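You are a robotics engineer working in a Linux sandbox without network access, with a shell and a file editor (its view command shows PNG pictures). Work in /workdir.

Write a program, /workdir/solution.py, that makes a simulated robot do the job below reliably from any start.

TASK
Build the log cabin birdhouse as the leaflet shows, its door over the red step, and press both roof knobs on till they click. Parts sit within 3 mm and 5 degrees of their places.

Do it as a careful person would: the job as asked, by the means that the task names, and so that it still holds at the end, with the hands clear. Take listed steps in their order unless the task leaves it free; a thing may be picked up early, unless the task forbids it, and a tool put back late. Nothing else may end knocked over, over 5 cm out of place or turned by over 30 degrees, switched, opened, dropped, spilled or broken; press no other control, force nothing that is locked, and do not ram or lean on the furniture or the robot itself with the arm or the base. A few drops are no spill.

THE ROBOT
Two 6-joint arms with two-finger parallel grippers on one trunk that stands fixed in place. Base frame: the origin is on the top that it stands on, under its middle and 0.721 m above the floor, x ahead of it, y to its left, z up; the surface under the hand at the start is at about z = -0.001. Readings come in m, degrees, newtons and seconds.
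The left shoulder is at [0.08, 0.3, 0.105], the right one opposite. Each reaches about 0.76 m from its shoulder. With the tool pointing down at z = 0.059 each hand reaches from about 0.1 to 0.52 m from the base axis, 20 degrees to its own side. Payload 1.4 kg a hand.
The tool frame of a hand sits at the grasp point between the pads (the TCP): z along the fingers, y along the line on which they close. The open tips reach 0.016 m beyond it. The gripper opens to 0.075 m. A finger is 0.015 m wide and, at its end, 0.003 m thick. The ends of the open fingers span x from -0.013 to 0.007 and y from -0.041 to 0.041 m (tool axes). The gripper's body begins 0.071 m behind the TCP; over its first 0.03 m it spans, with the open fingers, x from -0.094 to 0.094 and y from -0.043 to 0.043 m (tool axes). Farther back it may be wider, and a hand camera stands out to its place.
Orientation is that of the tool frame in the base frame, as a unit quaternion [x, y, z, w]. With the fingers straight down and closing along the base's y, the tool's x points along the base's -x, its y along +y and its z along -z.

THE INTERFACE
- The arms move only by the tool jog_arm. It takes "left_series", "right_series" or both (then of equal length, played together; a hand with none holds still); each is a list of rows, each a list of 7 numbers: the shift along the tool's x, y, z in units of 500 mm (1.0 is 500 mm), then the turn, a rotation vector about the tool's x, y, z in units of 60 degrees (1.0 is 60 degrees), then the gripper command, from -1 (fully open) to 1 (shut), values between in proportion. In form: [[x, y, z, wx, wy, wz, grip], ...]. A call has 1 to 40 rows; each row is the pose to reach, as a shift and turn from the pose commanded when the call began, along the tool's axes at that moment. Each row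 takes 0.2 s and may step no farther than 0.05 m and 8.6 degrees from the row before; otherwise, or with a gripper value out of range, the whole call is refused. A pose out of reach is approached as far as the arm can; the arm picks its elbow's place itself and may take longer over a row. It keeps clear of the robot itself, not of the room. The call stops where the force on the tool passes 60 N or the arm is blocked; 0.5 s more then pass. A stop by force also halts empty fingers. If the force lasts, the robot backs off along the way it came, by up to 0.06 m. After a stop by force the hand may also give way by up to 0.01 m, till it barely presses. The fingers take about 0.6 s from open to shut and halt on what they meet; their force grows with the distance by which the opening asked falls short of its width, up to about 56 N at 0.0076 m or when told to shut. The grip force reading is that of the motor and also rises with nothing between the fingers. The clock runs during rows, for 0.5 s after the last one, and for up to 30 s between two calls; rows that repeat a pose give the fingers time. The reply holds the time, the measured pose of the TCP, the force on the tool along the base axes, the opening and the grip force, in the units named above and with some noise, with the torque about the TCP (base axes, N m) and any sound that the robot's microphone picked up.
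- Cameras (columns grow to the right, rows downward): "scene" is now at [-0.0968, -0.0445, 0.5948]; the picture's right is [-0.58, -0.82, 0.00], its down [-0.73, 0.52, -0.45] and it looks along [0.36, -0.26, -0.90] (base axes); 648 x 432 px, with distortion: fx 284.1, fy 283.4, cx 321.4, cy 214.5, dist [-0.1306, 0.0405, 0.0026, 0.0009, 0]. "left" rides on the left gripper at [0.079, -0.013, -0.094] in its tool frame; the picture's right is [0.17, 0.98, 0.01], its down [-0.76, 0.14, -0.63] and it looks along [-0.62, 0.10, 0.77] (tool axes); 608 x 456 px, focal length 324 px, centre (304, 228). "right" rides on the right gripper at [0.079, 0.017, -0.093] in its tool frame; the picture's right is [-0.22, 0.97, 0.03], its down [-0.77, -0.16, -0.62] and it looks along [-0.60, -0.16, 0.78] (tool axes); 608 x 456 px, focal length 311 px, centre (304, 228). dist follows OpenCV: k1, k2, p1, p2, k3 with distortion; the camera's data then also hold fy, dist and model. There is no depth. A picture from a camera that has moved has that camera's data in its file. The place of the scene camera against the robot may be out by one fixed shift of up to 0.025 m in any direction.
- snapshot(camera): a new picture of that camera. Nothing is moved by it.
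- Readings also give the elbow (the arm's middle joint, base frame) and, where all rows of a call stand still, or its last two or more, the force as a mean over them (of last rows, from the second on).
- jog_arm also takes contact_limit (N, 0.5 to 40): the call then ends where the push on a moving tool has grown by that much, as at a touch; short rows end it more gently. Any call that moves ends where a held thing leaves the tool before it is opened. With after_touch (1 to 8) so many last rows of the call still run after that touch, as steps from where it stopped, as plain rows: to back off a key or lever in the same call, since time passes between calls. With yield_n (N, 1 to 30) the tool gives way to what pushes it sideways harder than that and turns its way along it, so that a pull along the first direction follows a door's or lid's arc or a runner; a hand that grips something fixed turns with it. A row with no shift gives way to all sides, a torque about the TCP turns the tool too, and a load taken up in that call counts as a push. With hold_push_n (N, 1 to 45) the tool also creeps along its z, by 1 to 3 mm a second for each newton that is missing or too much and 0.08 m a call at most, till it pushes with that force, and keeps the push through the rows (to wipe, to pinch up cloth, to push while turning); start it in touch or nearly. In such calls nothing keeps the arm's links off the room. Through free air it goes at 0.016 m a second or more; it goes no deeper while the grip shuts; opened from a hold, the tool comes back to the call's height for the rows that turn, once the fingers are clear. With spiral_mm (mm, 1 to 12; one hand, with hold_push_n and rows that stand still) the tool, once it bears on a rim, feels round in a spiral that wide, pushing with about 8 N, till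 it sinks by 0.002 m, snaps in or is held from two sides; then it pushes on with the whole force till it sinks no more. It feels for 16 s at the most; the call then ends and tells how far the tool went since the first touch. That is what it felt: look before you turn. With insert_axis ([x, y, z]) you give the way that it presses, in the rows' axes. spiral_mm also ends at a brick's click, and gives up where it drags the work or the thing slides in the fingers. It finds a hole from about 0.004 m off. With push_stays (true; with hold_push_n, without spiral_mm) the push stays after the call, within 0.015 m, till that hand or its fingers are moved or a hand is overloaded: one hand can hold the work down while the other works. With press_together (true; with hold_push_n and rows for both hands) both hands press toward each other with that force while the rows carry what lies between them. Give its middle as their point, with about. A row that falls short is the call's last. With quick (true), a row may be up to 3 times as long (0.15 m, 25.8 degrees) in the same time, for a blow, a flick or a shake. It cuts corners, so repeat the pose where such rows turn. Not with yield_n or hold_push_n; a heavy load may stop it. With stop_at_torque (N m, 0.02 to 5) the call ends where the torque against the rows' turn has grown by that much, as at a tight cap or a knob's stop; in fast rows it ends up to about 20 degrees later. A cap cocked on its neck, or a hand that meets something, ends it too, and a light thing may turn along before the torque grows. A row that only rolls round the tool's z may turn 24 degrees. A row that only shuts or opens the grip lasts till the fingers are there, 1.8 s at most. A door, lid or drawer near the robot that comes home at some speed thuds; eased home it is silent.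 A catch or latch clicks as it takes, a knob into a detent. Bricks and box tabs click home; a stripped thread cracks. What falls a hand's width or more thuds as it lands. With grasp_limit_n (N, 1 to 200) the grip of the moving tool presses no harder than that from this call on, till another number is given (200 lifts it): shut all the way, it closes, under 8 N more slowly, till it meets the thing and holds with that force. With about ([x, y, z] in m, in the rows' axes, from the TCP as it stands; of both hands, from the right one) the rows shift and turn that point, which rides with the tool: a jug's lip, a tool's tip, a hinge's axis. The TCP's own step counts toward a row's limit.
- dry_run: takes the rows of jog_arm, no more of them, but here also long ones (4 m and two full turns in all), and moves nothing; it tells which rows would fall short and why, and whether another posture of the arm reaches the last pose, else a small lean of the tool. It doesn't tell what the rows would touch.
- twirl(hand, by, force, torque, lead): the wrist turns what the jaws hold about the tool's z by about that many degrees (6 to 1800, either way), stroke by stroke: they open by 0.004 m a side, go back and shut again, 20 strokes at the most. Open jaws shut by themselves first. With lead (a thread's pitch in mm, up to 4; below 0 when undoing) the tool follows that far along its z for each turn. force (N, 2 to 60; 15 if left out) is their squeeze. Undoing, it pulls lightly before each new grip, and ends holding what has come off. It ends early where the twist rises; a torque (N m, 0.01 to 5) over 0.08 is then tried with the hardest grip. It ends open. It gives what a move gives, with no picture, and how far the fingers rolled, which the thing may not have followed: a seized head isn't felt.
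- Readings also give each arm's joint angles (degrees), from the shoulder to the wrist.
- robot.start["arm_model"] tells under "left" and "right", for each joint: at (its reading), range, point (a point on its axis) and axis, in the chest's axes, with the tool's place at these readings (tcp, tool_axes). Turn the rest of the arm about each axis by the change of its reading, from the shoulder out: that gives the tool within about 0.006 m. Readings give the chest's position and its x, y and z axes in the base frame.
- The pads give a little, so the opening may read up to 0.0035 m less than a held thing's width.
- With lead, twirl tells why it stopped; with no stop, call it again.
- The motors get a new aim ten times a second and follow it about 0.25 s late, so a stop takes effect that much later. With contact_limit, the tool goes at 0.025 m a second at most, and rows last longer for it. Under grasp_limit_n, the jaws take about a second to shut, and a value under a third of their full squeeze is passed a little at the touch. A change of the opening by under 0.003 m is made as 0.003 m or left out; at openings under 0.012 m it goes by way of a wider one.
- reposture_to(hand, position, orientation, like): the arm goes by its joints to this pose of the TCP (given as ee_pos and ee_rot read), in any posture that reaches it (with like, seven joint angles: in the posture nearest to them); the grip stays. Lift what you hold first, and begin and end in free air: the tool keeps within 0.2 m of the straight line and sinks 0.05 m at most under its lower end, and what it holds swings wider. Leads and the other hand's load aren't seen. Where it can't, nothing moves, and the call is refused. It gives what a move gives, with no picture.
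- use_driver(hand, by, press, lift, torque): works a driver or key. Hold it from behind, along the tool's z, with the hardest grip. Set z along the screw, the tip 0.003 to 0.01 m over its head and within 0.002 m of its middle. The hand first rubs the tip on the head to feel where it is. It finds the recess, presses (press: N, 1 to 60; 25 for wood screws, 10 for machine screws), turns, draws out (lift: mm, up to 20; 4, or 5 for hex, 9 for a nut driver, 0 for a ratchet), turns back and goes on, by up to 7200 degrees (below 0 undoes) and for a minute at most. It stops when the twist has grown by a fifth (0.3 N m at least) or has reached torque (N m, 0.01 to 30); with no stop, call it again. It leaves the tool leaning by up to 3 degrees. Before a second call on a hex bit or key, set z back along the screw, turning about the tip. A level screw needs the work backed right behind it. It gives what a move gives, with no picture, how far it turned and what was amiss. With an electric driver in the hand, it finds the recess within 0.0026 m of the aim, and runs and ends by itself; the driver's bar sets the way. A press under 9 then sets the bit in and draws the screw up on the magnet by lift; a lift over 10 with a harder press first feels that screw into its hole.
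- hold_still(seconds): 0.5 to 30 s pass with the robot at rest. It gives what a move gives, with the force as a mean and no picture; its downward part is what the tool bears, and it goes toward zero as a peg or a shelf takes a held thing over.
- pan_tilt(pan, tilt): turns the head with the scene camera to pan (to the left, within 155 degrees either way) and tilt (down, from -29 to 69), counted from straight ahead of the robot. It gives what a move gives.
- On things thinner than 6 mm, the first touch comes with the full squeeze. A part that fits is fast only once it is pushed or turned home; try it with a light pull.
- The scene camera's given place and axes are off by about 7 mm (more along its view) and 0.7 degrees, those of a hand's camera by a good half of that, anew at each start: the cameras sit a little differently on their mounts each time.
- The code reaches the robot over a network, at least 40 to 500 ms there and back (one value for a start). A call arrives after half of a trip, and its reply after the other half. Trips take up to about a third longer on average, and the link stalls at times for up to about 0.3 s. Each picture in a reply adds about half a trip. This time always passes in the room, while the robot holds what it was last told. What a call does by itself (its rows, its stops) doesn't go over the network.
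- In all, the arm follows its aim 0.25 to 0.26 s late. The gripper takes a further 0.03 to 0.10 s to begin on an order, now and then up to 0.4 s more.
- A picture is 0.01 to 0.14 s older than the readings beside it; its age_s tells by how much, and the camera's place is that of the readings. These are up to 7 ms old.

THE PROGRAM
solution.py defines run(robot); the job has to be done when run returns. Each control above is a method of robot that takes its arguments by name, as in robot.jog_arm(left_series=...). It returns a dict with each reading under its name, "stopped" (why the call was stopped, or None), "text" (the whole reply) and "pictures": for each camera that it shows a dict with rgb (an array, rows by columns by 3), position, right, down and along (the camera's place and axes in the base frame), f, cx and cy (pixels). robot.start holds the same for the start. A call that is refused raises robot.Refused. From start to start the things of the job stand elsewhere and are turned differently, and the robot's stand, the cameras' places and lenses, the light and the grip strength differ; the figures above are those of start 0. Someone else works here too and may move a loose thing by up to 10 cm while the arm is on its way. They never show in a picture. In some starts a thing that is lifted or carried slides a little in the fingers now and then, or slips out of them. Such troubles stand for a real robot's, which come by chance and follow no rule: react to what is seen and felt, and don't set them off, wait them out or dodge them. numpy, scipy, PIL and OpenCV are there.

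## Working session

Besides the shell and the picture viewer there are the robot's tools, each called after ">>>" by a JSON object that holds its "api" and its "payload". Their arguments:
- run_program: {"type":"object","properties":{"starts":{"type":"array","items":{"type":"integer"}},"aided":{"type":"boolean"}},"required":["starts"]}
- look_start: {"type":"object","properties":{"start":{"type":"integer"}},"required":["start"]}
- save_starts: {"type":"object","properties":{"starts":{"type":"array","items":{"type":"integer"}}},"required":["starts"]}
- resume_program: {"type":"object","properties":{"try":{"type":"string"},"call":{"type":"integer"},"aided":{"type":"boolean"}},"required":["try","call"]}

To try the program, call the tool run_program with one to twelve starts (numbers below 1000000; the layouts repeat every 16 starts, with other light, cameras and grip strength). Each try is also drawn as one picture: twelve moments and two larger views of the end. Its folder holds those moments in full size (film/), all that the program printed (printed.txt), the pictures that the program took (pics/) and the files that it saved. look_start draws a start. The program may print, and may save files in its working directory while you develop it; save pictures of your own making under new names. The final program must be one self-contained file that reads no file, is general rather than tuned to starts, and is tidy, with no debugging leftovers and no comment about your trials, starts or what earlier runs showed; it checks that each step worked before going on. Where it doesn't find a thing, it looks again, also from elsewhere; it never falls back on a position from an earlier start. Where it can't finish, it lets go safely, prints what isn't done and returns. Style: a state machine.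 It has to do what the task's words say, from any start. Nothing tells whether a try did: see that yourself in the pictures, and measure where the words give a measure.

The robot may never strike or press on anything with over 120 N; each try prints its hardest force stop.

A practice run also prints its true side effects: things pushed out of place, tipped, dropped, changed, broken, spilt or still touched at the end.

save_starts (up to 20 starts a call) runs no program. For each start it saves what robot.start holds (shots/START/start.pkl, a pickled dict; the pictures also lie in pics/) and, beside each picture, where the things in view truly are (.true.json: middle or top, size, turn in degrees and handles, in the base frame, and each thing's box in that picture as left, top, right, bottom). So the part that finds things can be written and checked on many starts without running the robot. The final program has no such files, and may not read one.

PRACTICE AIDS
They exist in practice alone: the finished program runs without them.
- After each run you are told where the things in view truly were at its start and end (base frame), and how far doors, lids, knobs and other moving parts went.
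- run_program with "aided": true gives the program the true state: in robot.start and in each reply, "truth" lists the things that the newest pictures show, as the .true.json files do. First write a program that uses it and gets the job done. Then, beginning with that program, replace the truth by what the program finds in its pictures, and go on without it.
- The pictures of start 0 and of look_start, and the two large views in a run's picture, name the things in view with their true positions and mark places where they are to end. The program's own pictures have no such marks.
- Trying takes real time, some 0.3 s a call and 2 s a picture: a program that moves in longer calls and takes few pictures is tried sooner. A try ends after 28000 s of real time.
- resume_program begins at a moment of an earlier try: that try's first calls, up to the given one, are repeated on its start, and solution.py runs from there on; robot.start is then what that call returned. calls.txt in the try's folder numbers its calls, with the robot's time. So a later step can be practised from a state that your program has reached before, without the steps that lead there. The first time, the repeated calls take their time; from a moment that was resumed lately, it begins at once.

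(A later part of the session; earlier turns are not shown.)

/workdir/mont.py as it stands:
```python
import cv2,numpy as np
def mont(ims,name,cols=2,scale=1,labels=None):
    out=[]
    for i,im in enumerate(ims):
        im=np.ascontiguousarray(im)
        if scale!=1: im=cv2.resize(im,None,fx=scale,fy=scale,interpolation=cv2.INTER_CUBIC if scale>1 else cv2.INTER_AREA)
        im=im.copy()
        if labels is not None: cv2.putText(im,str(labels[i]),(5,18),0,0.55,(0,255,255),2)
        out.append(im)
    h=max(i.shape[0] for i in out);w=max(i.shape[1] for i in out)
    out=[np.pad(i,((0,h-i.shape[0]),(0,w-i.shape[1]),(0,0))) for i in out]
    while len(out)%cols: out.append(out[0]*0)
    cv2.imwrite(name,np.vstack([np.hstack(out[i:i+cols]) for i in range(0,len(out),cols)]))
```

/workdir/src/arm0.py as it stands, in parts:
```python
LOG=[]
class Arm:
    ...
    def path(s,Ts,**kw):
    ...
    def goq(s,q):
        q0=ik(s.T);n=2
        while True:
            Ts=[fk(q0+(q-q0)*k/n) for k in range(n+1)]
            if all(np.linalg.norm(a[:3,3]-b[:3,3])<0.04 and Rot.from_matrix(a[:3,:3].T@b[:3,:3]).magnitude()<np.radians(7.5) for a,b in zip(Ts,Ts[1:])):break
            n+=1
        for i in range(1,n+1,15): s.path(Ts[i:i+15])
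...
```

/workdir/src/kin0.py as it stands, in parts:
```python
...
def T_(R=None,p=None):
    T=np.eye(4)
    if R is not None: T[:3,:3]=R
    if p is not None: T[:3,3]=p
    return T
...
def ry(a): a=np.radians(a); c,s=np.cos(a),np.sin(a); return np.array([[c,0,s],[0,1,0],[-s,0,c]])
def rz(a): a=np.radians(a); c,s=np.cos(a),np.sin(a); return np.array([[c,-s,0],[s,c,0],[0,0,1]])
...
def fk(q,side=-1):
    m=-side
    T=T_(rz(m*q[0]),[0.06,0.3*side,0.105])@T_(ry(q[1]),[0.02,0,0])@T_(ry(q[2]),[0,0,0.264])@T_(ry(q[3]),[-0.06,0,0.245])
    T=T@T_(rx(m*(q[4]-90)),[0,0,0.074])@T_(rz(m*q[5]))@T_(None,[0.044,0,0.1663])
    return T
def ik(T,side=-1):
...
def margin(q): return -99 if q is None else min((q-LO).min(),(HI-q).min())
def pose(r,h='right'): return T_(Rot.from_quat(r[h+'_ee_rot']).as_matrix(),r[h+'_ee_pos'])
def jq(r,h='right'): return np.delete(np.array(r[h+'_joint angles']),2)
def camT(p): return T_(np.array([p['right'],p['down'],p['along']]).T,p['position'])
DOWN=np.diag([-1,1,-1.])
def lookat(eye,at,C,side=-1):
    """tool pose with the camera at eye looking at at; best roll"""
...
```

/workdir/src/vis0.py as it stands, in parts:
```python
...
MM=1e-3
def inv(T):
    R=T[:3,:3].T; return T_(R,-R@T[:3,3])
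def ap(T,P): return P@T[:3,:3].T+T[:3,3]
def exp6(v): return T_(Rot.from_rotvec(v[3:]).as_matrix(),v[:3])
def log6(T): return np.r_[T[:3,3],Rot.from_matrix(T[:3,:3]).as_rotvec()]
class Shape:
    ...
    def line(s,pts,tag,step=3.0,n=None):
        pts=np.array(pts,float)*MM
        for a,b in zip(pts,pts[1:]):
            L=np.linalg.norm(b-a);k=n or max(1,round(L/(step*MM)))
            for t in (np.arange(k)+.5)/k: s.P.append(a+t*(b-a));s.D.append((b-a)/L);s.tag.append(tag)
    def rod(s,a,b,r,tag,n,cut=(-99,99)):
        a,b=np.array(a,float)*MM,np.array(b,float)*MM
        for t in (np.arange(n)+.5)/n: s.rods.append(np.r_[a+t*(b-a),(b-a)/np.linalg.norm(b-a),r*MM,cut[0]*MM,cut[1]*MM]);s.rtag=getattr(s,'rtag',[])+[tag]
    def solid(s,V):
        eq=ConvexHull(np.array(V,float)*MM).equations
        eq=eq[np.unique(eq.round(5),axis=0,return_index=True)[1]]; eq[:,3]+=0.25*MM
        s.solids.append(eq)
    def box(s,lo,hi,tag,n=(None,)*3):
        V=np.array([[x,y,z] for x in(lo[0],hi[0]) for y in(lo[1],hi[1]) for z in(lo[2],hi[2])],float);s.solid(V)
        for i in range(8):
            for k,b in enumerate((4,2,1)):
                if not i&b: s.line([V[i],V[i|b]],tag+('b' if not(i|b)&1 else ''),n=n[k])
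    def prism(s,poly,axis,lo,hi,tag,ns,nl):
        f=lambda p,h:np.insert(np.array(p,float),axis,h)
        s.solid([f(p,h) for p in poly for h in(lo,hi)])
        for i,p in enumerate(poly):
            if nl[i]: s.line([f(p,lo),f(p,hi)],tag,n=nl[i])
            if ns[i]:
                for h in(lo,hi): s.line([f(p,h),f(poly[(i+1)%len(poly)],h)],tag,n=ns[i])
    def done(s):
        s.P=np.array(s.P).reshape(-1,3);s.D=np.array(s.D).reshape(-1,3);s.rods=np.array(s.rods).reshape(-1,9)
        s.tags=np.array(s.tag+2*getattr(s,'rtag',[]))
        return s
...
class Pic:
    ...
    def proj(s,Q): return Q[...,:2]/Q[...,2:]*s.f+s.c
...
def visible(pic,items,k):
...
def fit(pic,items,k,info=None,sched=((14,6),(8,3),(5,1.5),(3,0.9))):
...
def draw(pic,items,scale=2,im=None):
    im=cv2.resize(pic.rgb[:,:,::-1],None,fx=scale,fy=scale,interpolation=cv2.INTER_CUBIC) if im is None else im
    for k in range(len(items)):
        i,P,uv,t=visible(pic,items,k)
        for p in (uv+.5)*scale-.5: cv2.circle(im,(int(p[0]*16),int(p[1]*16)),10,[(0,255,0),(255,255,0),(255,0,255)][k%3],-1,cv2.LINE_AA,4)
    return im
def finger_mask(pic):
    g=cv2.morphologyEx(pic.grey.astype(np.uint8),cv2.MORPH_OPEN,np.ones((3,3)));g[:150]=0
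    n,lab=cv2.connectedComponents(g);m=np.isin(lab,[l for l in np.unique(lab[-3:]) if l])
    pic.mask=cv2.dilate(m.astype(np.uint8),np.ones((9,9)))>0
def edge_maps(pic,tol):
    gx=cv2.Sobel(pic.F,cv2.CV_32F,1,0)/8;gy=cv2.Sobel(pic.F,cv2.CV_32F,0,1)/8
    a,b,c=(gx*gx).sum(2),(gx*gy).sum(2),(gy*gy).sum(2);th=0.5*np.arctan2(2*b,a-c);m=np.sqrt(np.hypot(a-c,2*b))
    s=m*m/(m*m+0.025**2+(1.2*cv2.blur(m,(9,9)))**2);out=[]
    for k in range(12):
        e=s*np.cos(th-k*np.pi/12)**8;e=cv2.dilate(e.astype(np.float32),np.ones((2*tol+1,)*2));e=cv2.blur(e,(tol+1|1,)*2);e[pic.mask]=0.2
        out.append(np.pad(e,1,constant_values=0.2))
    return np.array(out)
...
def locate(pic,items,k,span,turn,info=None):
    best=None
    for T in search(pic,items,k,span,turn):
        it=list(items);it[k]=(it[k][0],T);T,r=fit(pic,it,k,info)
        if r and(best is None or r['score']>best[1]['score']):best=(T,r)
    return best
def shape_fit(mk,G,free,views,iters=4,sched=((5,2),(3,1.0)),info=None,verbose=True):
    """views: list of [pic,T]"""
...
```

View /workdir/v/a.png

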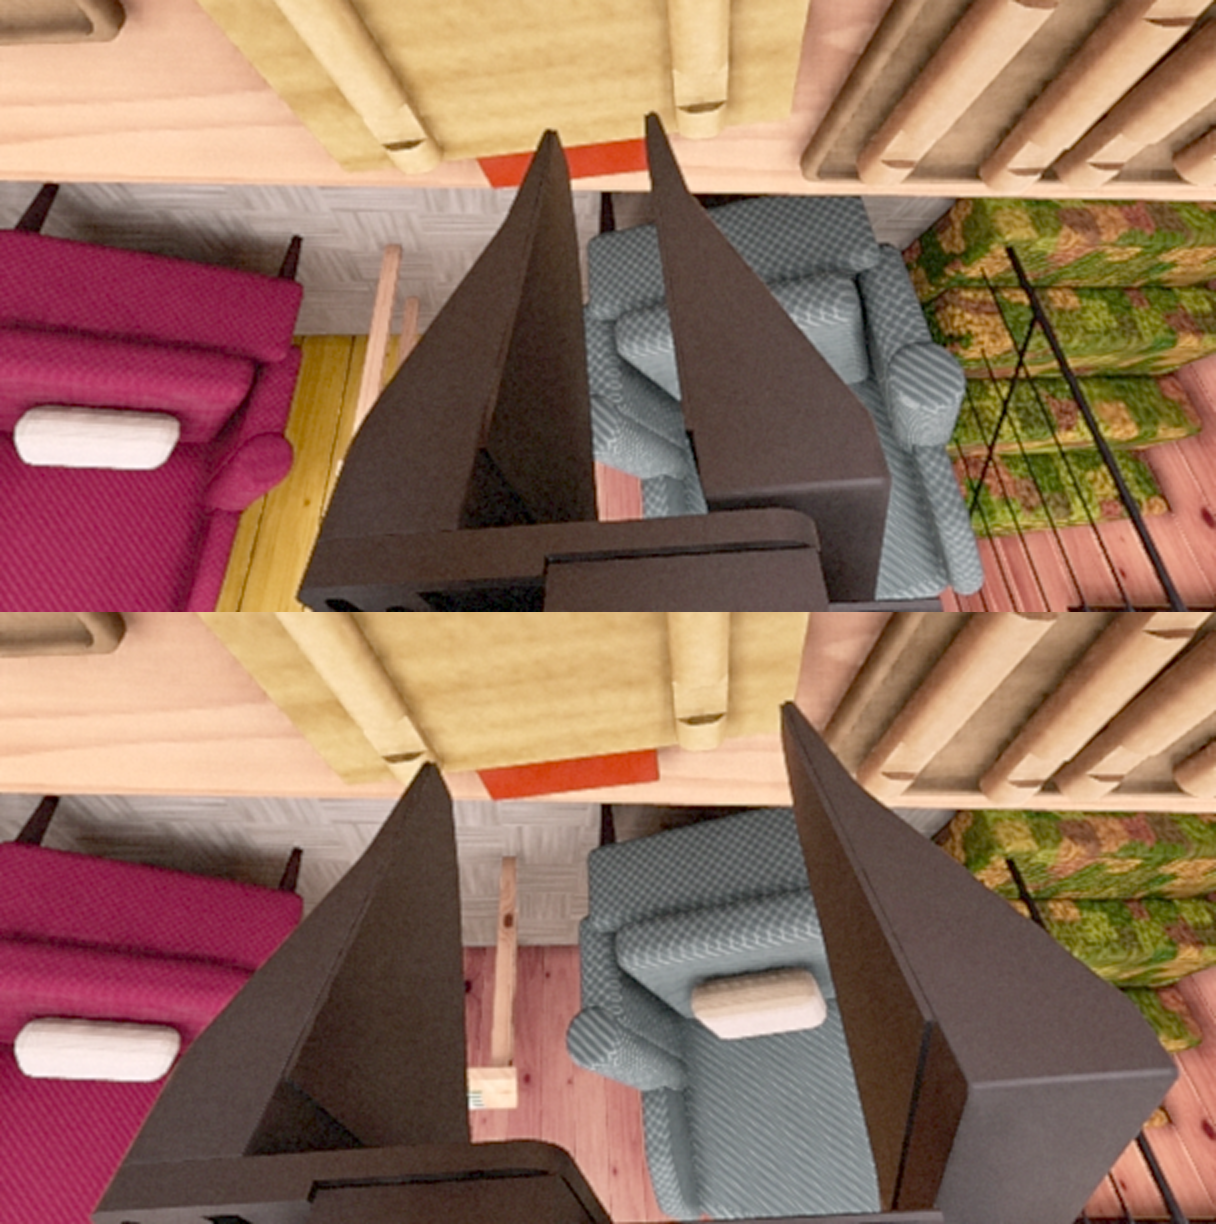

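```bash
cd /workdir; cat > g4.py <<'EOF'
exec(open('src/kin0.py').read());exec(open('src/vis0.py').read())
from mont import *
np.set_printoptions(precision=1,suppress=True,linewidth=170)
L=pickle.load(open('runs/006_start0/log.pkl','rb'))
l=[l for l in L if l[0]=='grip-1'][0];pic=Pic(l[2]['pictures']['right']);C=inv(pose(l[1]))@pic.T@exp6(np.r_[4.7,-1.2,-3.8,0,0,0]*MM)
def tri(a,b,s):
    A=[];B=[]
    for (u,v),w in((a,37.5),(b,9.45)):
        d=C[:3,:3]@np.r_[(np.array([u/2,v/2+150])-pic.c)/pic.f,1];d/=np.linalg.norm(d);o=C[:3,3]*1000-[0,s*w,0];M=np.eye(3)-np.outer(d,d);A.append(M);B.append(M@o)
    return np.linalg.solve(sum(A),sum(B))
for n,a,b,s in[('tipL',(430,764-612),(551,131),-1),('tipR',(787,703-612),(652,114),1),('kinkL',(451,800-612),(566,160),-1),('cornerR out',(1175,1072-612),(888,478),1),('cornerR in',(970,1085-612),(703,500),1),('R kink2',(1140,1000-612),(868,410),1),('Rkink',(862,808-612),(692,195),1),('L base far',(469,1143-612),(598,520),-1),('L near',(288,1082-612),(484,448),-1)]:print(n,tri(a,b,s))
EOF
python3 g4.py
```

```text
tipL [ 6.6 -0.9 12.2]
tipR [ 5.7  2.1 13.4]
kinkL [-2.8  0.2 11.8]
cornerR out [  5.3  25.9 -63.4]
cornerR in [  7.3   5.6 -64.6]
R kink2 [  8.3  25.5 -57.1]
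Rkink [  6.1   8.2 -17.1]
L base far [-52.8  -2.6 -42.7]
L near [  7.2  -2.7 -57.1]
```

```bash
cd /workdir; cat > g4.py <<'EOF'
exec(open('src/kin0.py').read());exec(open('src/vis0.py').read())
from mont import *
import glob
np.set_printoptions(precision=1,suppress=True,linewidth=170)
def fing(w,**G):
    s=Shape();n=4
    lev=[(G['z%d'%i],G['a%d'%i],G['b%d'%i],G['t%d'%i],G['i%d'%i]) for i in range(n)]
    for g in(1,-1):
        R=[np.array([(x,g*(w/2+y),z) for x,y in((a,i),(b,i),(b,t),(a,t*0.6))]) for z,a,b,t,i in lev]
        for A,B,m in zip(R,R[1:],(5,12,16)):
            s.solid(np.vstack([A,B]))
            for k in range(3): s.line([A[k],B[k]],'f',n=m)
        s.line(R[0][[0,1,2]],'tip',n=4)
    return s.done()
G=dict(z0=15,a0=-2,b0=6.5,t0=2.5,i0=0,z1=8,a1=-9,b1=7,t1=3.8,i1=0,z2=-15,a2=-27,b2=7,t2=8,i2=0,z3=-45,a3=-52,b3=7,t3=20,i3=0)
views=[]
for f in sorted(glob.glob('shots/*/start.pkl')):
    r=pickle.load(open(f,'rb'))
    for h in('right','left'):
        pic=Pic(r['pictures'][h]);T=inv(pic.T)@pose(r,h);views.append([pic,T,T.copy(),75.])
info=np.diag(1/np.r_[[0.003]*3,[0.005]*3]**2)
def locf(pic,sh,T):
    best=None
    E=edge_maps(pic,2);i,P,uv,t=visible(pic,[(sh,T)],0);o=np.round(np.arctan2(t[:,0],-t[:,1])/np.pi*12).astype(int)%12
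    g=np.arange(-9,9.1,1)*MM;S=np.array([(x,y,z) for x in g for y in g for z in g]);p=pic.proj(ap(T,P)[None]+S[:,None]);H,W=pic.mask.shape
    sc=E[o,np.clip(p[...,1]+1.5,0,H+1).astype(int),np.clip(p[...,0]+1.5,0,W+1).astype(int)].mean(1)-2*(S**2).sum(1)*100
    return T_(None,S[sc.argmax()])@T
sh=fing(75,**G)
for v in views: v[1]=locf(v[0],sh,v[1])
info=np.diag(1/np.r_[[0.05]*3,[0.0003]*3]**2)
mk=lambda **G:fing(75,**G)
free=['z0']+[k+str(i) for k in'abt' for i in range(4) if k+str(i)!='b2']
for k in range(3):
    shape_fit(mk,G,free,views,3,sched=((8,4),(5,2),(3,1.0)),info=info)
    sh=fing(75,**G);sc=[]
    for v in views: v[1],r=fit(v[0],[(sh,locf(v[0],sh,v[2]))],0,info);sc.append(r['score'])
    d=np.array([log6(inv(v[2])@v[1])[:3]*1000 for v in views]);print(np.median(d[::2],0),np.median(d[1::2],0),d.std(0),np.percentile(sc,[0,10,50]))
mont([draw(v[0],[(sh,v[1])],2)[300:] for v in (views[0],views[3])],'v/a.png',cols=1)
EOF
time python3 g4.py
```

```text
0.771 {'z0': 14.19, 'a0': -5.23, 'b0': 5.42, 't0': 2.39, 'i0': 0, 'z1': 8, 'a1': -12.24, 'b1': 5.42, 't1': 3.47, 'i1': 0, 'z2': -15, 'a2': -28.73, 'b2': 7, 't2': 6.65, 'i2': 0, 'z3': -45, 'a3': -49.91, 'b3': 6.31, 't3': 20.03, 'i3': 0}
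[ 0.4 -0.3  0.5] [ 0.8 -0.2  0.8] [3.5 2.7 3.1] [0.7 0.7 0.8]
0.786 {'z0': 13.82, 'a0': -5.48, 'b0': 5.31, 't0': 2.26, 'i0': 0, 'z1': 8, 'a1': -12.08, 'b1': 5.68, 't1': 3.09, 'i1': 0, 'z2': -15, 'a2': -28.78, 'b2': 7, 't2': 6.33, 'i2': 0, 'z3': -45, 'a3': -49.22, 'b3': 7.64, 't3': 18.32, 'i3': 0}
[ 0.7 -0.2  0.6] [ 1.1 -0.2  1. ] [3.5 2.7 3.1] [0.7 0.7 0.8]
0.809 {'z0': 13.13, 'a0': -5.0, 'b0': 5.67, 't0': 2.14, 'i0': 0, 'z1': 8, 'a1': -10.99, 'b1': 6.59, 't1': 2.56, 'i1': 0, 'z2': -15, 'a2': -27.9, 'b2': 7, 't2': 6.42, 'i2': 0, 'z3': -45, 'a3': -48.16, 'b3': 9.27, 't3': 16.71, 'i3': 0}
[ 0.2 -0.2  1.6] [ 0.7 -0.3  1.7] [3.5 2.7 3.1] [0.7 0.7 0.8]
real	1m28.055s
user	1m23.503s
sys	0m4.682s
```

View /workdir/v/a.png

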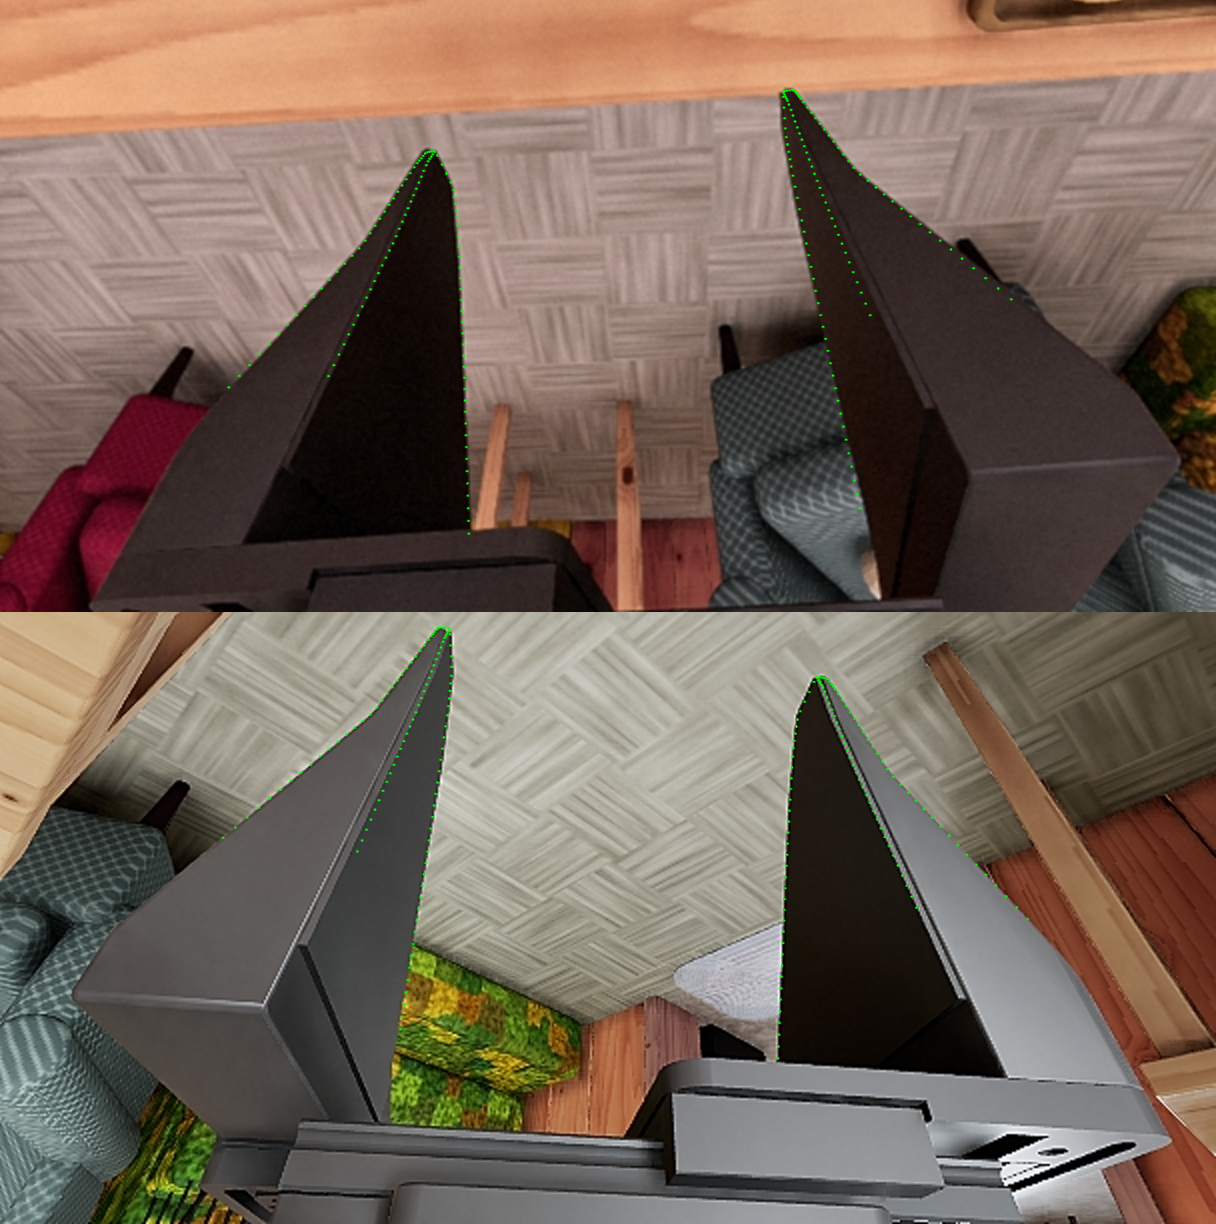

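```bash
cd /workdir
cat > src/ex3.py <<'EOF'
def run(robot):
    a=Arm(robot); rng=np.random.default_rng(1); out=[]
    for yaw,p in((5,[0.3,-0.22,0.07]),(95,[0.25,-0.25,0.11])):
        T0=T_(rz(yaw)@DOWN,p);q0=ik(T0);a.goq(q0)
        dn=ik(T_(None,[0,0,0.01])@T0)-q0; print(q0,dn)
        sg=np.where(np.abs(dn)>0.3,np.sign(dn),1);sg[1]=-1
        for name,amp,n in(('A',2,1),('B',2,3),('C',1,1),('D',1,3),('E',3,8),('F',0,0)):
            for k in range(8):
                T=T_(None,rng.uniform(-.0015,.0015,3))@T0;q=ik(T)
                if name=='F': Ts=[fk(q+s*sg*x) for s,x in zip([1,-1]*5,[1.2,1,.8,.7,.6,.5,.4,.3,.2,.1])]+[T]
                else: Ts=[fk(q+sg*amp)]*2+[fk(q+sg*amp*(1-(i+1)/n)) for i in range(n)]+[T]
                r=a.path(Ts);e=[r,T]
                m=[1,4][k%2]
                r=a.path([T_(None,[0,0,-.007*(i+1)/m])@T for i in range(m)]);e+=[r,a.T]
                out.append((yaw,name,m,e))
    pickle.dump(out,open('log.pkl','wb'))
EOF
cat src/kin0.py src/arm0.py src/ex3.py > solution.py
cat > g5.py <<'EOF'
import sys,glob
exec(open('src/kin0.py').read())
np.set_printoptions(precision=2,suppress=True,linewidth=170)
for f in sys.argv[1:]:
  O=pickle.load(open(f,'rb'))
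  for yaw in(5,95):
    for name in sorted(set(o[1] for o in O)):
        S=[o for o in O if o[0]==yaw and o[1]==name]
        e=np.array([pose(o[3][0])[:3,3]-o[3][1][:3,3] for o in S])*1000;dq=np.array([jq(o[3][0])-ik(o[3][1]) for o in S])
        d=np.array([pose(o[3][2])[:3,3]-pose(o[3][0])[:3,3] for o in S])*1000
        print(yaw,name,e.mean(0),e.std(0),'dq',dq.mean(0),dq.std(0)[5:],'| fast',d[::2].mean(0),d[::2].std(0)[:2],'slow',d[1::2].mean(0),d[1::2].std(0)[:2])
EOF
```

```text
(no output)
```

>>> {"api": "run_program", "payload": {"starts": [2,5]}}

```text
start 2: the program ran to its end; ended at 337 s after 195 calls; force stops 0; side effects: none; picture: runs/007_start2/film.png
truly, at the start (base frame, m): birdhouse floor middle [0.359, -0.253, 0.01], turned 97.0 degrees; long log middle [0.328, -0.7, 0.013], turned -173.0 degrees; long log middle [0.312, -0.652, 0.013], turned -2.0 degrees; short log middle [0.396, -0.081, 0.013], turned -14.0 degrees; short log middle [0.397, -0.04, 0.013], turned -9.0 degrees; long log middle [0.315, -0.605, 0.013], turned 5.0 degrees; long log middle [0.33, -0.554, 0.013], turned -1.0 degrees; short log middle [0.41, 0.005, 0.013], turned -14.0 degrees; short log middle [0.393, 0.054, 0.013], turned -8.0 degrees; long log middle [0.312, -0.508, 0.013], turned 176.0 degrees; long log middle [0.323, -0.452, 0.013], turned -10.0 degrees; short log middle [0.414, 0.105, 0.013], turned 5.0 degrees; short log middle [0.425, 0.143, 0.013], turned 1.0 degrees; door gable middle [0.267, -0.013, 0.051], turned -93.0 degrees; plain gable middle [0.204, -0.003, 0.051], turned -86.0 degrees; birdhouse roof middle [0.058, -0.623, 0.039], turned 172.0 degrees
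truly, at the end (base frame, m): birdhouse floor middle [0.359, -0.253, 0.01], turned 97.0 degrees; long log middle [0.312, -0.652, 0.013], turned -2.0 degrees; short log middle [0.396, -0.081, 0.013], turned -14.0 degrees; short log middle [0.397, -0.04, 0.013], turned -9.0 degrees; long log middle [0.315, -0.605, 0.013], turned 5.0 degrees; long log middle [0.33, -0.554, 0.013], turned -1.0 degrees; short log middle [0.41, 0.005, 0.013], turned -14.0 degrees; short log middle [0.393, 0.054, 0.013], turned -8.0 degrees; long log middle [0.312, -0.508, 0.013], turned 176.0 degrees; long log middle [0.323, -0.452, 0.013], turned -10.0 degrees; short log middle [0.414, 0.105, 0.013], turned 5.0 degrees; short log middle [0.425, 0.143, 0.013], turned 1.0 degrees; door gable middle [0.267, -0.013, 0.051], turned -93.0 degrees; plain gable middle [0.204, -0.003, 0.051], turned -86.0 degrees; birdhouse roof middle [0.058, -0.623, 0.039], turned 172.0 degrees; roof knob middle [0.297, 0.157, 0.013], turned -62.0 degrees
[ 16.45541608   6.57543542 110.23704986  63.18751471  90.
  11.45541608] [ 0.         -0.45029784 -1.81809129  2.26838913  0.          0.        ]
[ 26.74941288 -13.92388893 120.17106265  73.75282629  90.
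 -68.25058712] [ 0.         -0.05275778 -2.23281297  2.28557076  0.          0.        ]

start 5: the program ran to its end; ended at 300 s after 195 calls; force stops 0; side effects: none; picture: runs/007_start5/film.png
truly, at the start (base frame, m): birdhouse floor middle [0.357, -0.211, 0.009], turned 89.0 degrees; long log middle [0.448, -0.628, 0.012], turned 11.0 degrees; long log middle [0.442, -0.565, 0.012], turned 7.0 degrees; short log middle [0.408, -0.021, 0.012], turned 6.0 degrees; short log middle [0.397, 0.027, 0.012], turned -3.0 degrees; long log middle [0.428, -0.523, 0.012], turned 12.0 degrees; long log middle [0.419, -0.475, 0.012], turned 19.0 degrees; short log middle [0.394, 0.069, 0.012], turned -3.0 degrees; short log middle [0.396, 0.125, 0.012], turned 6.0 degrees; long log middle [0.395, -0.434, 0.012], turned 20.0 degrees; long log middle [0.388, -0.382, 0.012], turned -166.0 degrees; short log middle [0.402, 0.175, 0.012], turned 7.0 degrees; short log middle [0.406, 0.224, 0.012], turned -177.0 degrees; door gable middle [0.292, 0.062, 0.05], turned -97.0 degrees; plain gable middle [0.223, 0.049, 0.05], turned -99.0 degrees; birdhouse roof middle [0.256, -0.611, 0.039], turned 99.0 degrees
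truly, at the end (base frame, m): birdhouse floor middle [0.357, -0.211, 0.009], turned 89.0 degrees; long log middle [0.442, -0.565, 0.012], turned 7.0 degrees; short log middle [0.408, -0.021, 0.012], turned 6.0 degrees; short log middle [0.397, 0.027, 0.012], turned -3.0 degrees; long log middle [0.428, -0.523, 0.012], turned 12.0 degrees; long log middle [0.419, -0.475, 0.012], turned 19.0 degrees; short log middle [0.394, 0.069, 0.012], turned -3.0 degrees; short log middle [0.396, 0.125, 0.012], turned 6.0 degrees; long log middle [0.395, -0.434, 0.012], turned 20.0 degrees; long log middle [0.388, -0.382, 0.012], turned -166.0 degrees; short log middle [0.402, 0.175, 0.012], turned 7.0 degrees; short log middle [0.406, 0.224, 0.012], turned -177.0 degrees; door gable middle [0.292, 0.062, 0.05], turned -97.0 degrees; plain gable middle [0.223, 0.049, 0.05], turned -99.0 degrees; birdhouse roof middle [0.256, -0.611, 0.039], turned 99.0 degrees; roof knob middle [0.298, 0.176, 0.012], turned -123.0 degrees
[ 16.45541608   6.57543542 110.23704986  63.18751471  90.
  11.45541608] [ 0.         -0.45029784 -1.81809129  2.26838913  0.          0.        ]
[ 26.74941288 -13.92388893 120.17106265  73.75282629  90.
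 -68.25058712] [ 0.         -0.05275778 -2.23281297  2.28557076  0.          0.        ]
```

```bash
cd /workdir; python3 g5.py runs/007_start*/log.pkl; head -3 runs/007_start2/printed.txt
```

```text
5 A [1.06 0.65 3.5 ] [0.35 0.65 0.73] dq [ 0.2  -0.58 -0.3   0.16  0.28  0.24] [0.16] | fast [-0.33 -0.15 -7.07] [0.26 0.63] slow [-0.27 -0.55 -6.95] [0.59 0.61]
5 B [0.51 0.05 3.33] [0.64 0.4  0.76] dq [ 0.21 -0.56 -0.25  0.25  0.43  0.36] [0.17] | fast [ 0.55 -0.17 -7.02] [0.46 0.26] slow [ 0.45 -0.28 -6.27] [0.79 0.36]
5 C [0.16 0.24 2.7 ] [0.59 0.37 0.78] dq [ 0.16 -0.44 -0.2   0.25  0.24  0.21] [0.15] | fast [ 0.45  0.22 -5.58] [0.5  0.22] slow [ 0.25 -0.22 -6.35] [0.38 0.33]
5 D [0.31 0.03 2.37] [0.56 0.42 0.42] dq [ 0.11 -0.36 -0.22  0.25  0.26  0.3 ] [0.11] | fast [ 1.    0.3  -6.08] [0.39 0.22] slow [ 0.5  -0.18 -5.85] [0.43 0.11]
5 E [0.59 0.   2.96] [0.5  0.38 0.96] dq [ 0.09 -0.43 -0.24  0.24  0.26  0.2 ] [0.1] | fast [ 0.55  0.12 -6.4 ] [0.45 0.36] slow [ 0.17 -0.15 -7.45] [0.58 0.38]
5 F [-0.69 -0.71 -0.35] [0.74 0.38 0.42] dq [-0.07  0.05  0.06  0.12  0.05  0.01] [0.06] | fast [ 2.63  0.85 -2.93] [0.92 0.18] slow [ 1.38  0.72 -3.9 ] [1.04 0.51]
95 A [-0.16  0.61  2.5 ] [0.89 0.46 0.62] dq [ 0.31 -0.43 -0.25  0.2   0.2   0.38] [0.2] | fast [ 0.22 -0.7  -6.45] [0.4  0.23] slow [ 0.13 -0.4  -7.43] [0.61 0.24]
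95 B [ 0.35 -0.1   2.31] [0.49 0.5  0.78] dq [ 0.24 -0.27 -0.28  0.19  0.38  0.34] [0.12] | fast [ 0.7   0.3  -6.23] [0.21 0.37] slow [ 0.05  0.15 -5.8 ] [0.35 0.38]
95 C [0.57 0.54 2.85] [0.51 0.21 0.5 ] dq [ 0.24 -0.33 -0.39  0.2   0.25  0.3 ] [0.17] | fast [-0.5  -0.7  -6.87] [0.25 0.27] slow [-0.03 -0.38 -6.95] [0.85 0.32]
95 D [0.15 0.2  2.42] [0.41 0.34 0.34] dq [ 0.28 -0.31 -0.29  0.2   0.34  0.37] [0.14] | fast [ 0.38 -0.18 -6.43] [0.33 0.4 ] slow [ 0.18 -0.47 -6.72] [0.38 0.19]
95 E [ 0.61 -0.17  2.88] [0.36 0.15 0.39] dq [ 0.09 -0.27 -0.41  0.32  0.25  0.08] [0.18] | fast [-0.58 -0.12 -7.05] [0.63 0.26] slow [-0.05  0.08 -6.92] [0.23 0.2 ]
95 F [-0.58 -0.44 -0.44] [0.47 0.35 0.36] dq [-0.04  0.02  0.12  0.07  0.01 -0.09] [0.09] | fast [ 1.15  0.48 -4.32] [0.5  0.53] slow [ 1.25  0.67 -3.82] [0.84 0.4 ]
5 A [1.78 0.86 3.09] [1.34 0.55 1.16] dq [ 0.24 -0.46 -0.34  0.03  0.33  0.28] [0.12] | fast [-0.17 -0.1  -6.27] [1.29 0.22] slow [-0.55 -0.8  -6.98] [0.98 0.91]
5 B [0.92 0.39 3.  ] [0.47 0.78 0.88] dq [ 0.22 -0.51 -0.29  0.16  0.38  0.31] [0.15] | fast [ 0.22  0.02 -6.42] [0.31 0.18] slow [ 0.17 -0.1  -6.35] [0.63 0.62]
5 C [0.95 0.56 1.68] [0.87 0.85 0.91] dq [ 0.23 -0.26 -0.15 -0.01  0.28  0.18] [0.2] | fast [ 1.12 -0.35 -6.  ] [1.24 0.67] slow [-0.22 -0.35 -5.55] [0.33 0.59]
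5 D [ 0.62 -0.1   2.02] [0.74 0.46 0.89] dq [ 0.18 -0.37 -0.14  0.07  0.41  0.23] [0.13] | fast [ 0.55 -0.4  -6.1 ] [1.02 0.21] slow [ 0.4   0.13 -5.03] [0.43 0.24]
5 E [ 1.14 -0.03  3.16] [0.64 0.53 0.52] dq [ 0.12 -0.42 -0.39  0.28  0.4   0.25] [0.2] | fast [-0.02  0.05 -6.78] [0.48 0.39] slow [ 0.33 -0.2  -6.53] [0.64 0.41]
5 F [-0.53 -0.92 -0.58] [0.76 0.69 0.48] dq [-0.12 -0.05  0.21 -0.09  0.04 -0.12] [0.12] | fast [ 1.27  0.57 -4.38] [1.35 0.69] slow [ 1.7   0.82 -3.68] [0.67 0.78]
95 A [1.16 0.82 3.13] [0.42 1.19 0.95] dq [ 0.29 -0.27 -0.48  0.16  0.28  0.38] [0.36] | fast [-0.05 -0.15 -7.37] [0.34 0.3 ] slow [-0.3  -0.85 -7.2 ] [0.34 0.99]
95 B [ 0.19 -0.3   2.77] [0.7  0.67 0.82] dq [ 0.19 -0.41 -0.3   0.27  0.39  0.3 ] [0.26] | fast [ 0.08 -0.43 -6.97] [0.54 0.3 ] slow [ 0.7   0.05 -7.25] [0.48 0.73]
95 C [0.48 0.08 3.15] [0.79 0.51 0.63] dq [ 0.2  -0.46 -0.38  0.24  0.29  0.25] [0.14] | fast [ 0.5  -0.   -6.55] [0.49 0.14] slow [ 0.05 -0.45 -6.97] [0.76 0.81]
95 D [ 0.23 -0.72  2.57] [0.65 0.67 0.84] dq [ 0.09 -0.46 -0.19  0.2   0.36  0.19] [0.2] | fast [ 0.82  0.55 -6.72] [0.53 0.54] slow [ 0.13  0.1  -6.57] [0.33 0.56]
95 E [ 0.66 -0.14  2.77] [0.44 0.47 0.64] dq [ 0.18 -0.31 -0.37  0.24  0.39  0.27] [0.19] | fast [-0.1   0.2  -6.97] [0.96 0.41] slow [ 0.08 -0.45 -6.88] [0.51 0.36]
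95 F [-0.25 -0.52 -0.42] [0.74 0.5  0.67] dq [-0.09  0.07  0.07  0.06 -0.01 -0.14] [0.18] | fast [ 0.18  0.05 -5.55] [0.9  0.35] slow [ 1.2   0.72 -4.7 ] [0.35 0.51]
[ 16.45541608   6.57543542 110.23704986  63.18751471  90.
  11.45541608] [ 0.         -0.45029784 -1.81809129  2.26838913  0.          0.        ]
[ 26.74941288 -13.92388893 120.17106265  73.75282629  90.
```

```bash
cd /workdir
cat > g6.py <<'EOF'
exec(open('src/kin0.py').read());exec(open('src/vis0.py').read())
from mont import *
np.set_printoptions(precision=1,suppress=True,linewidth=170)
L=pickle.load(open('runs/004_start0/log.pkl','rb'))
print([l[1]['text'].split('\n')[-1] for l in L[-2:]],L[-1][1]['stopped'])
C=inv(pose(L[0][1]))@camT(L[0][2]['pictures']['right'])
def getpic(i):
    pic=Pic(L[i][2]['pictures']['right']);q=ik(pic.T@inv(C));finger_mask(pic)
    pic.T=fk(q+[-0.04,-0.46,1.17,-1.88,-0.45,-0.2])@C@exp6(np.r_[4.61e-3,.34e-3,-5.6e-3,np.radians([-.25,.36,.07])]);return pic
def gable(hx,t,h0,ax,h1,pr,ph,dr,dz):
    s=Shape();s.prism([(-hx,0),(hx,0),(hx,h0),(ax,h1),(-ax,h1),(-hx,h0)],1,-t,t,'g',[40,4,26,5,26,4],[5]*6)
    s.rod((0,0,h1),(0,0,ph-2),pr,'peg',10)
    for y in(-t,t): s.line([(dr*np.cos(a),y,dz+dr*np.sin(a)) for a in np.linspace(0,2*np.pi,25)],'door',n=1)
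    return s.done()
def roof(L,bw,bh,bl,hx,hr,ey,ez,iz,th):
    s=Shape();s.box((-bl,-bw,-bh),(bl,bw,0),'beam',(40,5,4))
    for g in(1,-1):
        s.prism([(g*bw,-iz),(g*ey,-ez),(g*(ey-th*.55),-ez-th*.83),(g*bw,-iz-th*1.2)],0,-L,L,'r',[30,1,30,0],[40,40,40,0])
        s.line([(g*hx+hr*np.cos(a),hr*np.sin(a),0) for a in np.linspace(0,2*np.pi,13)],'hole',n=1)
    return s.done()
Gg=dict(hx=85,t=10,h0=16,ax=8,h1=68,pr=3.2,ph=96,dr=13,dz=32);sh=gable(**Gg);vg=[]
for i in(4,5,6):
    pic=getpic(i);T,r=locate(pic,[(sh,inv(pic.T)@T_(rz(-98),[.261,-.028,.005]) if i!=6 else inv(pic.T)@T_(rz(-102),[.185,-.024,.005]))],0,0.004,2,np.diag(1/np.r_[[.001]*3,[.005]*3]**2));vg.append([pic,T]);print(r['score'])
Gr=dict(L=72,bw=8,bh=20,bl=74,hx=45,hr=4.5,ey=98,ez=75,iz=13,th=4);sr=roof(**Gr);vr=[]
for i in(10,11,12):
    pic=getpic(i);T,r=locate(pic,[(sr,inv(pic.T)@T_(rz(-9),[.036,-.574,.084]))],0,0.004,2,np.diag(1/np.r_[[.001]*3,[.005]*3]**2));vr.append([pic,T]);print(r['score'])
mont([draw(v[0],[(sh,v[1])],2)[y:y+520,x:x+700] for v,(x,y) in zip(vg[::2],((330,200),(200,200)))]+[draw(v[0],[(sr,v[1])],2)[y:y+660,x:x+700] for v,(x,y) in zip(vr[1:],((280,0),(240,0)))],'v/a.png')
EOF
time python3 g6.py
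```

```text
['stops so far: 1, the hardest at 60 N', 'stops so far: 1, the hardest at 60 N'] None
0.7287436562729033
0.778072312655678
0.7586455289508032
0.5158108064114948
0.6017704503394963
0.5386836662945992
real	0m2.724s
user	0m2.427s
sys	0m0.166s
```

View /workdir/v/a.png

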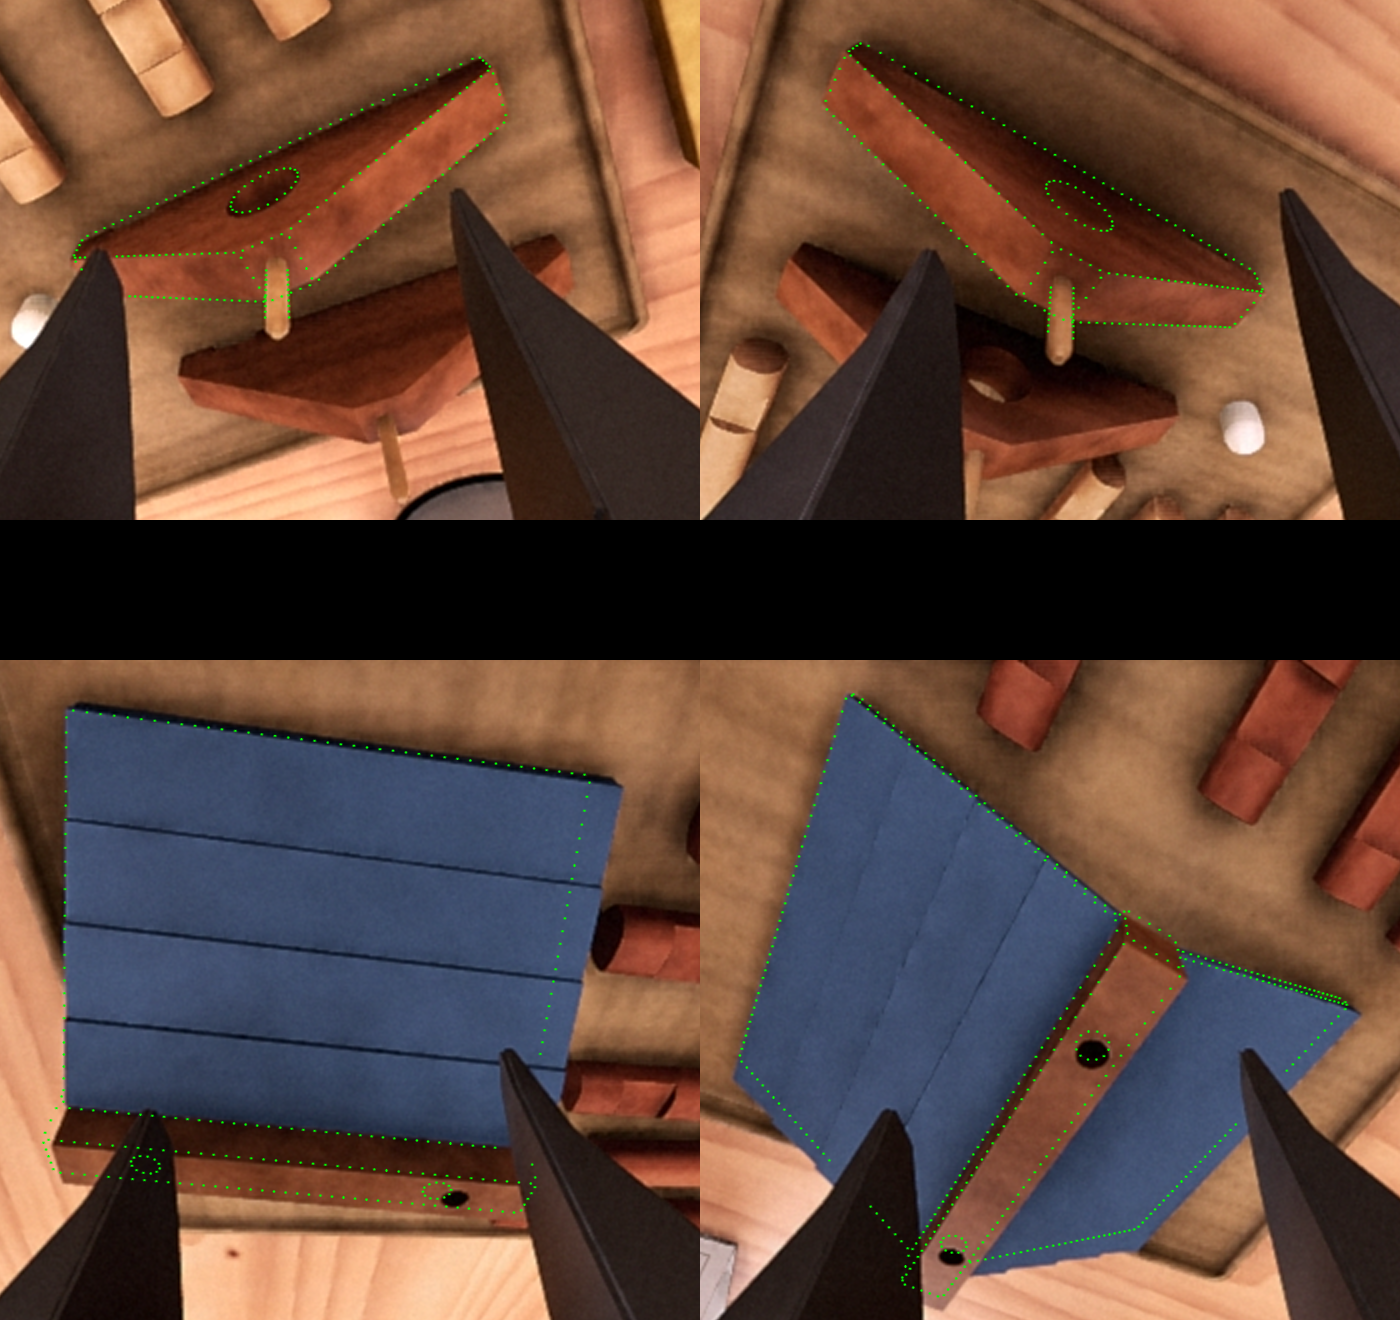

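```bash
cd /workdir; cat > src/ex4.py <<'EOF'
OFF=np.array([-0.04,-0.46,1.17,-1.88,-0.45,-0.2])
def cmd(T):
    for t in range(0,40):
        a=np.degrees(np.arctan2(T[1,3]+.3,T[0,3]-.06));T2=T_(rz(a)@ry(-t)@rz(-a)@T[:3,:3],T[:3,3]);q=ik(T2)
        if q is not None and margin(q-OFF)>1: return q-OFF
def run(robot):
    a=Arm(robot); st=robot.start; CL=np.linalg.inv(pose(st,'left'))@camT(st['pictures']['left'])
    def left(eye,at):
        b=lookat(np.array(eye),at,CL,1);print('left',b[2])
        try: a.l=robot.reposture_to(hand='left',position=list(b[1][:3,3]),orientation=list(Rot.from_matrix(b[1][:3,:3]).as_quat()))
        except robot.Refused as e: print(e)
    def show(tag):
        r=robot.hold_still(seconds=0.5);LOG.append((tag,r,robot.snapshot(camera='left'),robot.snapshot(camera='right')))
        print(tag,r['right_grip_width'],r['right_gripper_force'],r['right_force'])
    def P(p,yaw,t=0): return T_(rz(yaw)@DOWN@ry(t),p)
    def go(p,yaw): a.goq(cmd(P(p,yaw)));a.path([a.T]*2)
    def vert(p,yaw,z0,z1): a.path([fk(cmd(P([p[0],p[1],z],yaw))) for z in np.linspace(z0,z1,8)]);a.path([a.T]*2)
    def grip(g): a.g=g;a.path([a.T]*4);print(a.r['right_grip_width'],a.r['right_gripper_force'],a.r['right_ee_pos'])
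    S=np.array([0.36,-0.05,0.18]);u=np.array([-0.45,0.89,0])
    for name,p,yaw,z,g,dz,dist in(('log',(0.364,-0.127),-9,0.024,-0.1,-0.01,0.2),('gable',(0.261,-0.028),82,0.062,-0.2,-0.035,0.21),('roof',(0.036,-0.574),-9,0.089,-0.1,-0.04,0.26),('knob',(0.265,0.091),60,0.024,-0.1,-0.01,0.16)):
        h=0.2 if name in('gable','roof') else 0.15
        q=cmd(P([*p,h],yaw));q0=ik(a.T);a.goq(np.r_[q0[0],0,80,60,90,q0[5]]);a.goq(np.r_[q[0],0,80,60,90,q[5]]);a.goq(q)
        grip(g);vert(p,yaw,h,z+0.04);show(name+' pre');vert(p,yaw,z+0.04,z-0.002);show(name+' at');grip(1);show(name+' grip');vert(p,yaw,z,h)
        if name=='roof': a.goq(np.r_[q[0],0,80,70,90,q[5]]);a.goq(np.r_[20,0,80,70,90,0])
        Sx=S+([0,-0.06,0.02] if name=='roof' else 0)
        go(Sx,27);left(Sx+u*dist+[0,0,dz-0.01],Sx+[0,0,dz+0.03]);show(name+' side');go(Sx,117);show(name+' end')
        left([0.3,0.25,0.25],[0.45,0.1,0.1])
        if name=='roof': a.goq(np.r_[20,0,80,70,90,0]);a.goq(np.r_[q[0],0,80,70,90,q[5]])
        a.goq(q);vert(p,yaw,h,z-0.002);grip(g);vert(p,yaw,z,h)
    grip(-1);go(S+[0,0,-0.04],27);left(S+u*0.27+[0,0,0.04],S+[0,0,0.1]);show('hand side');go(S+[0,0,-0.04],117);show('hand end')
    pickle.dump(LOG,open('log.pkl','wb'))
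EOF
cat src/kin0.py src/arm0.py src/ex4.py > solution.py
```

```text
(no output)
```

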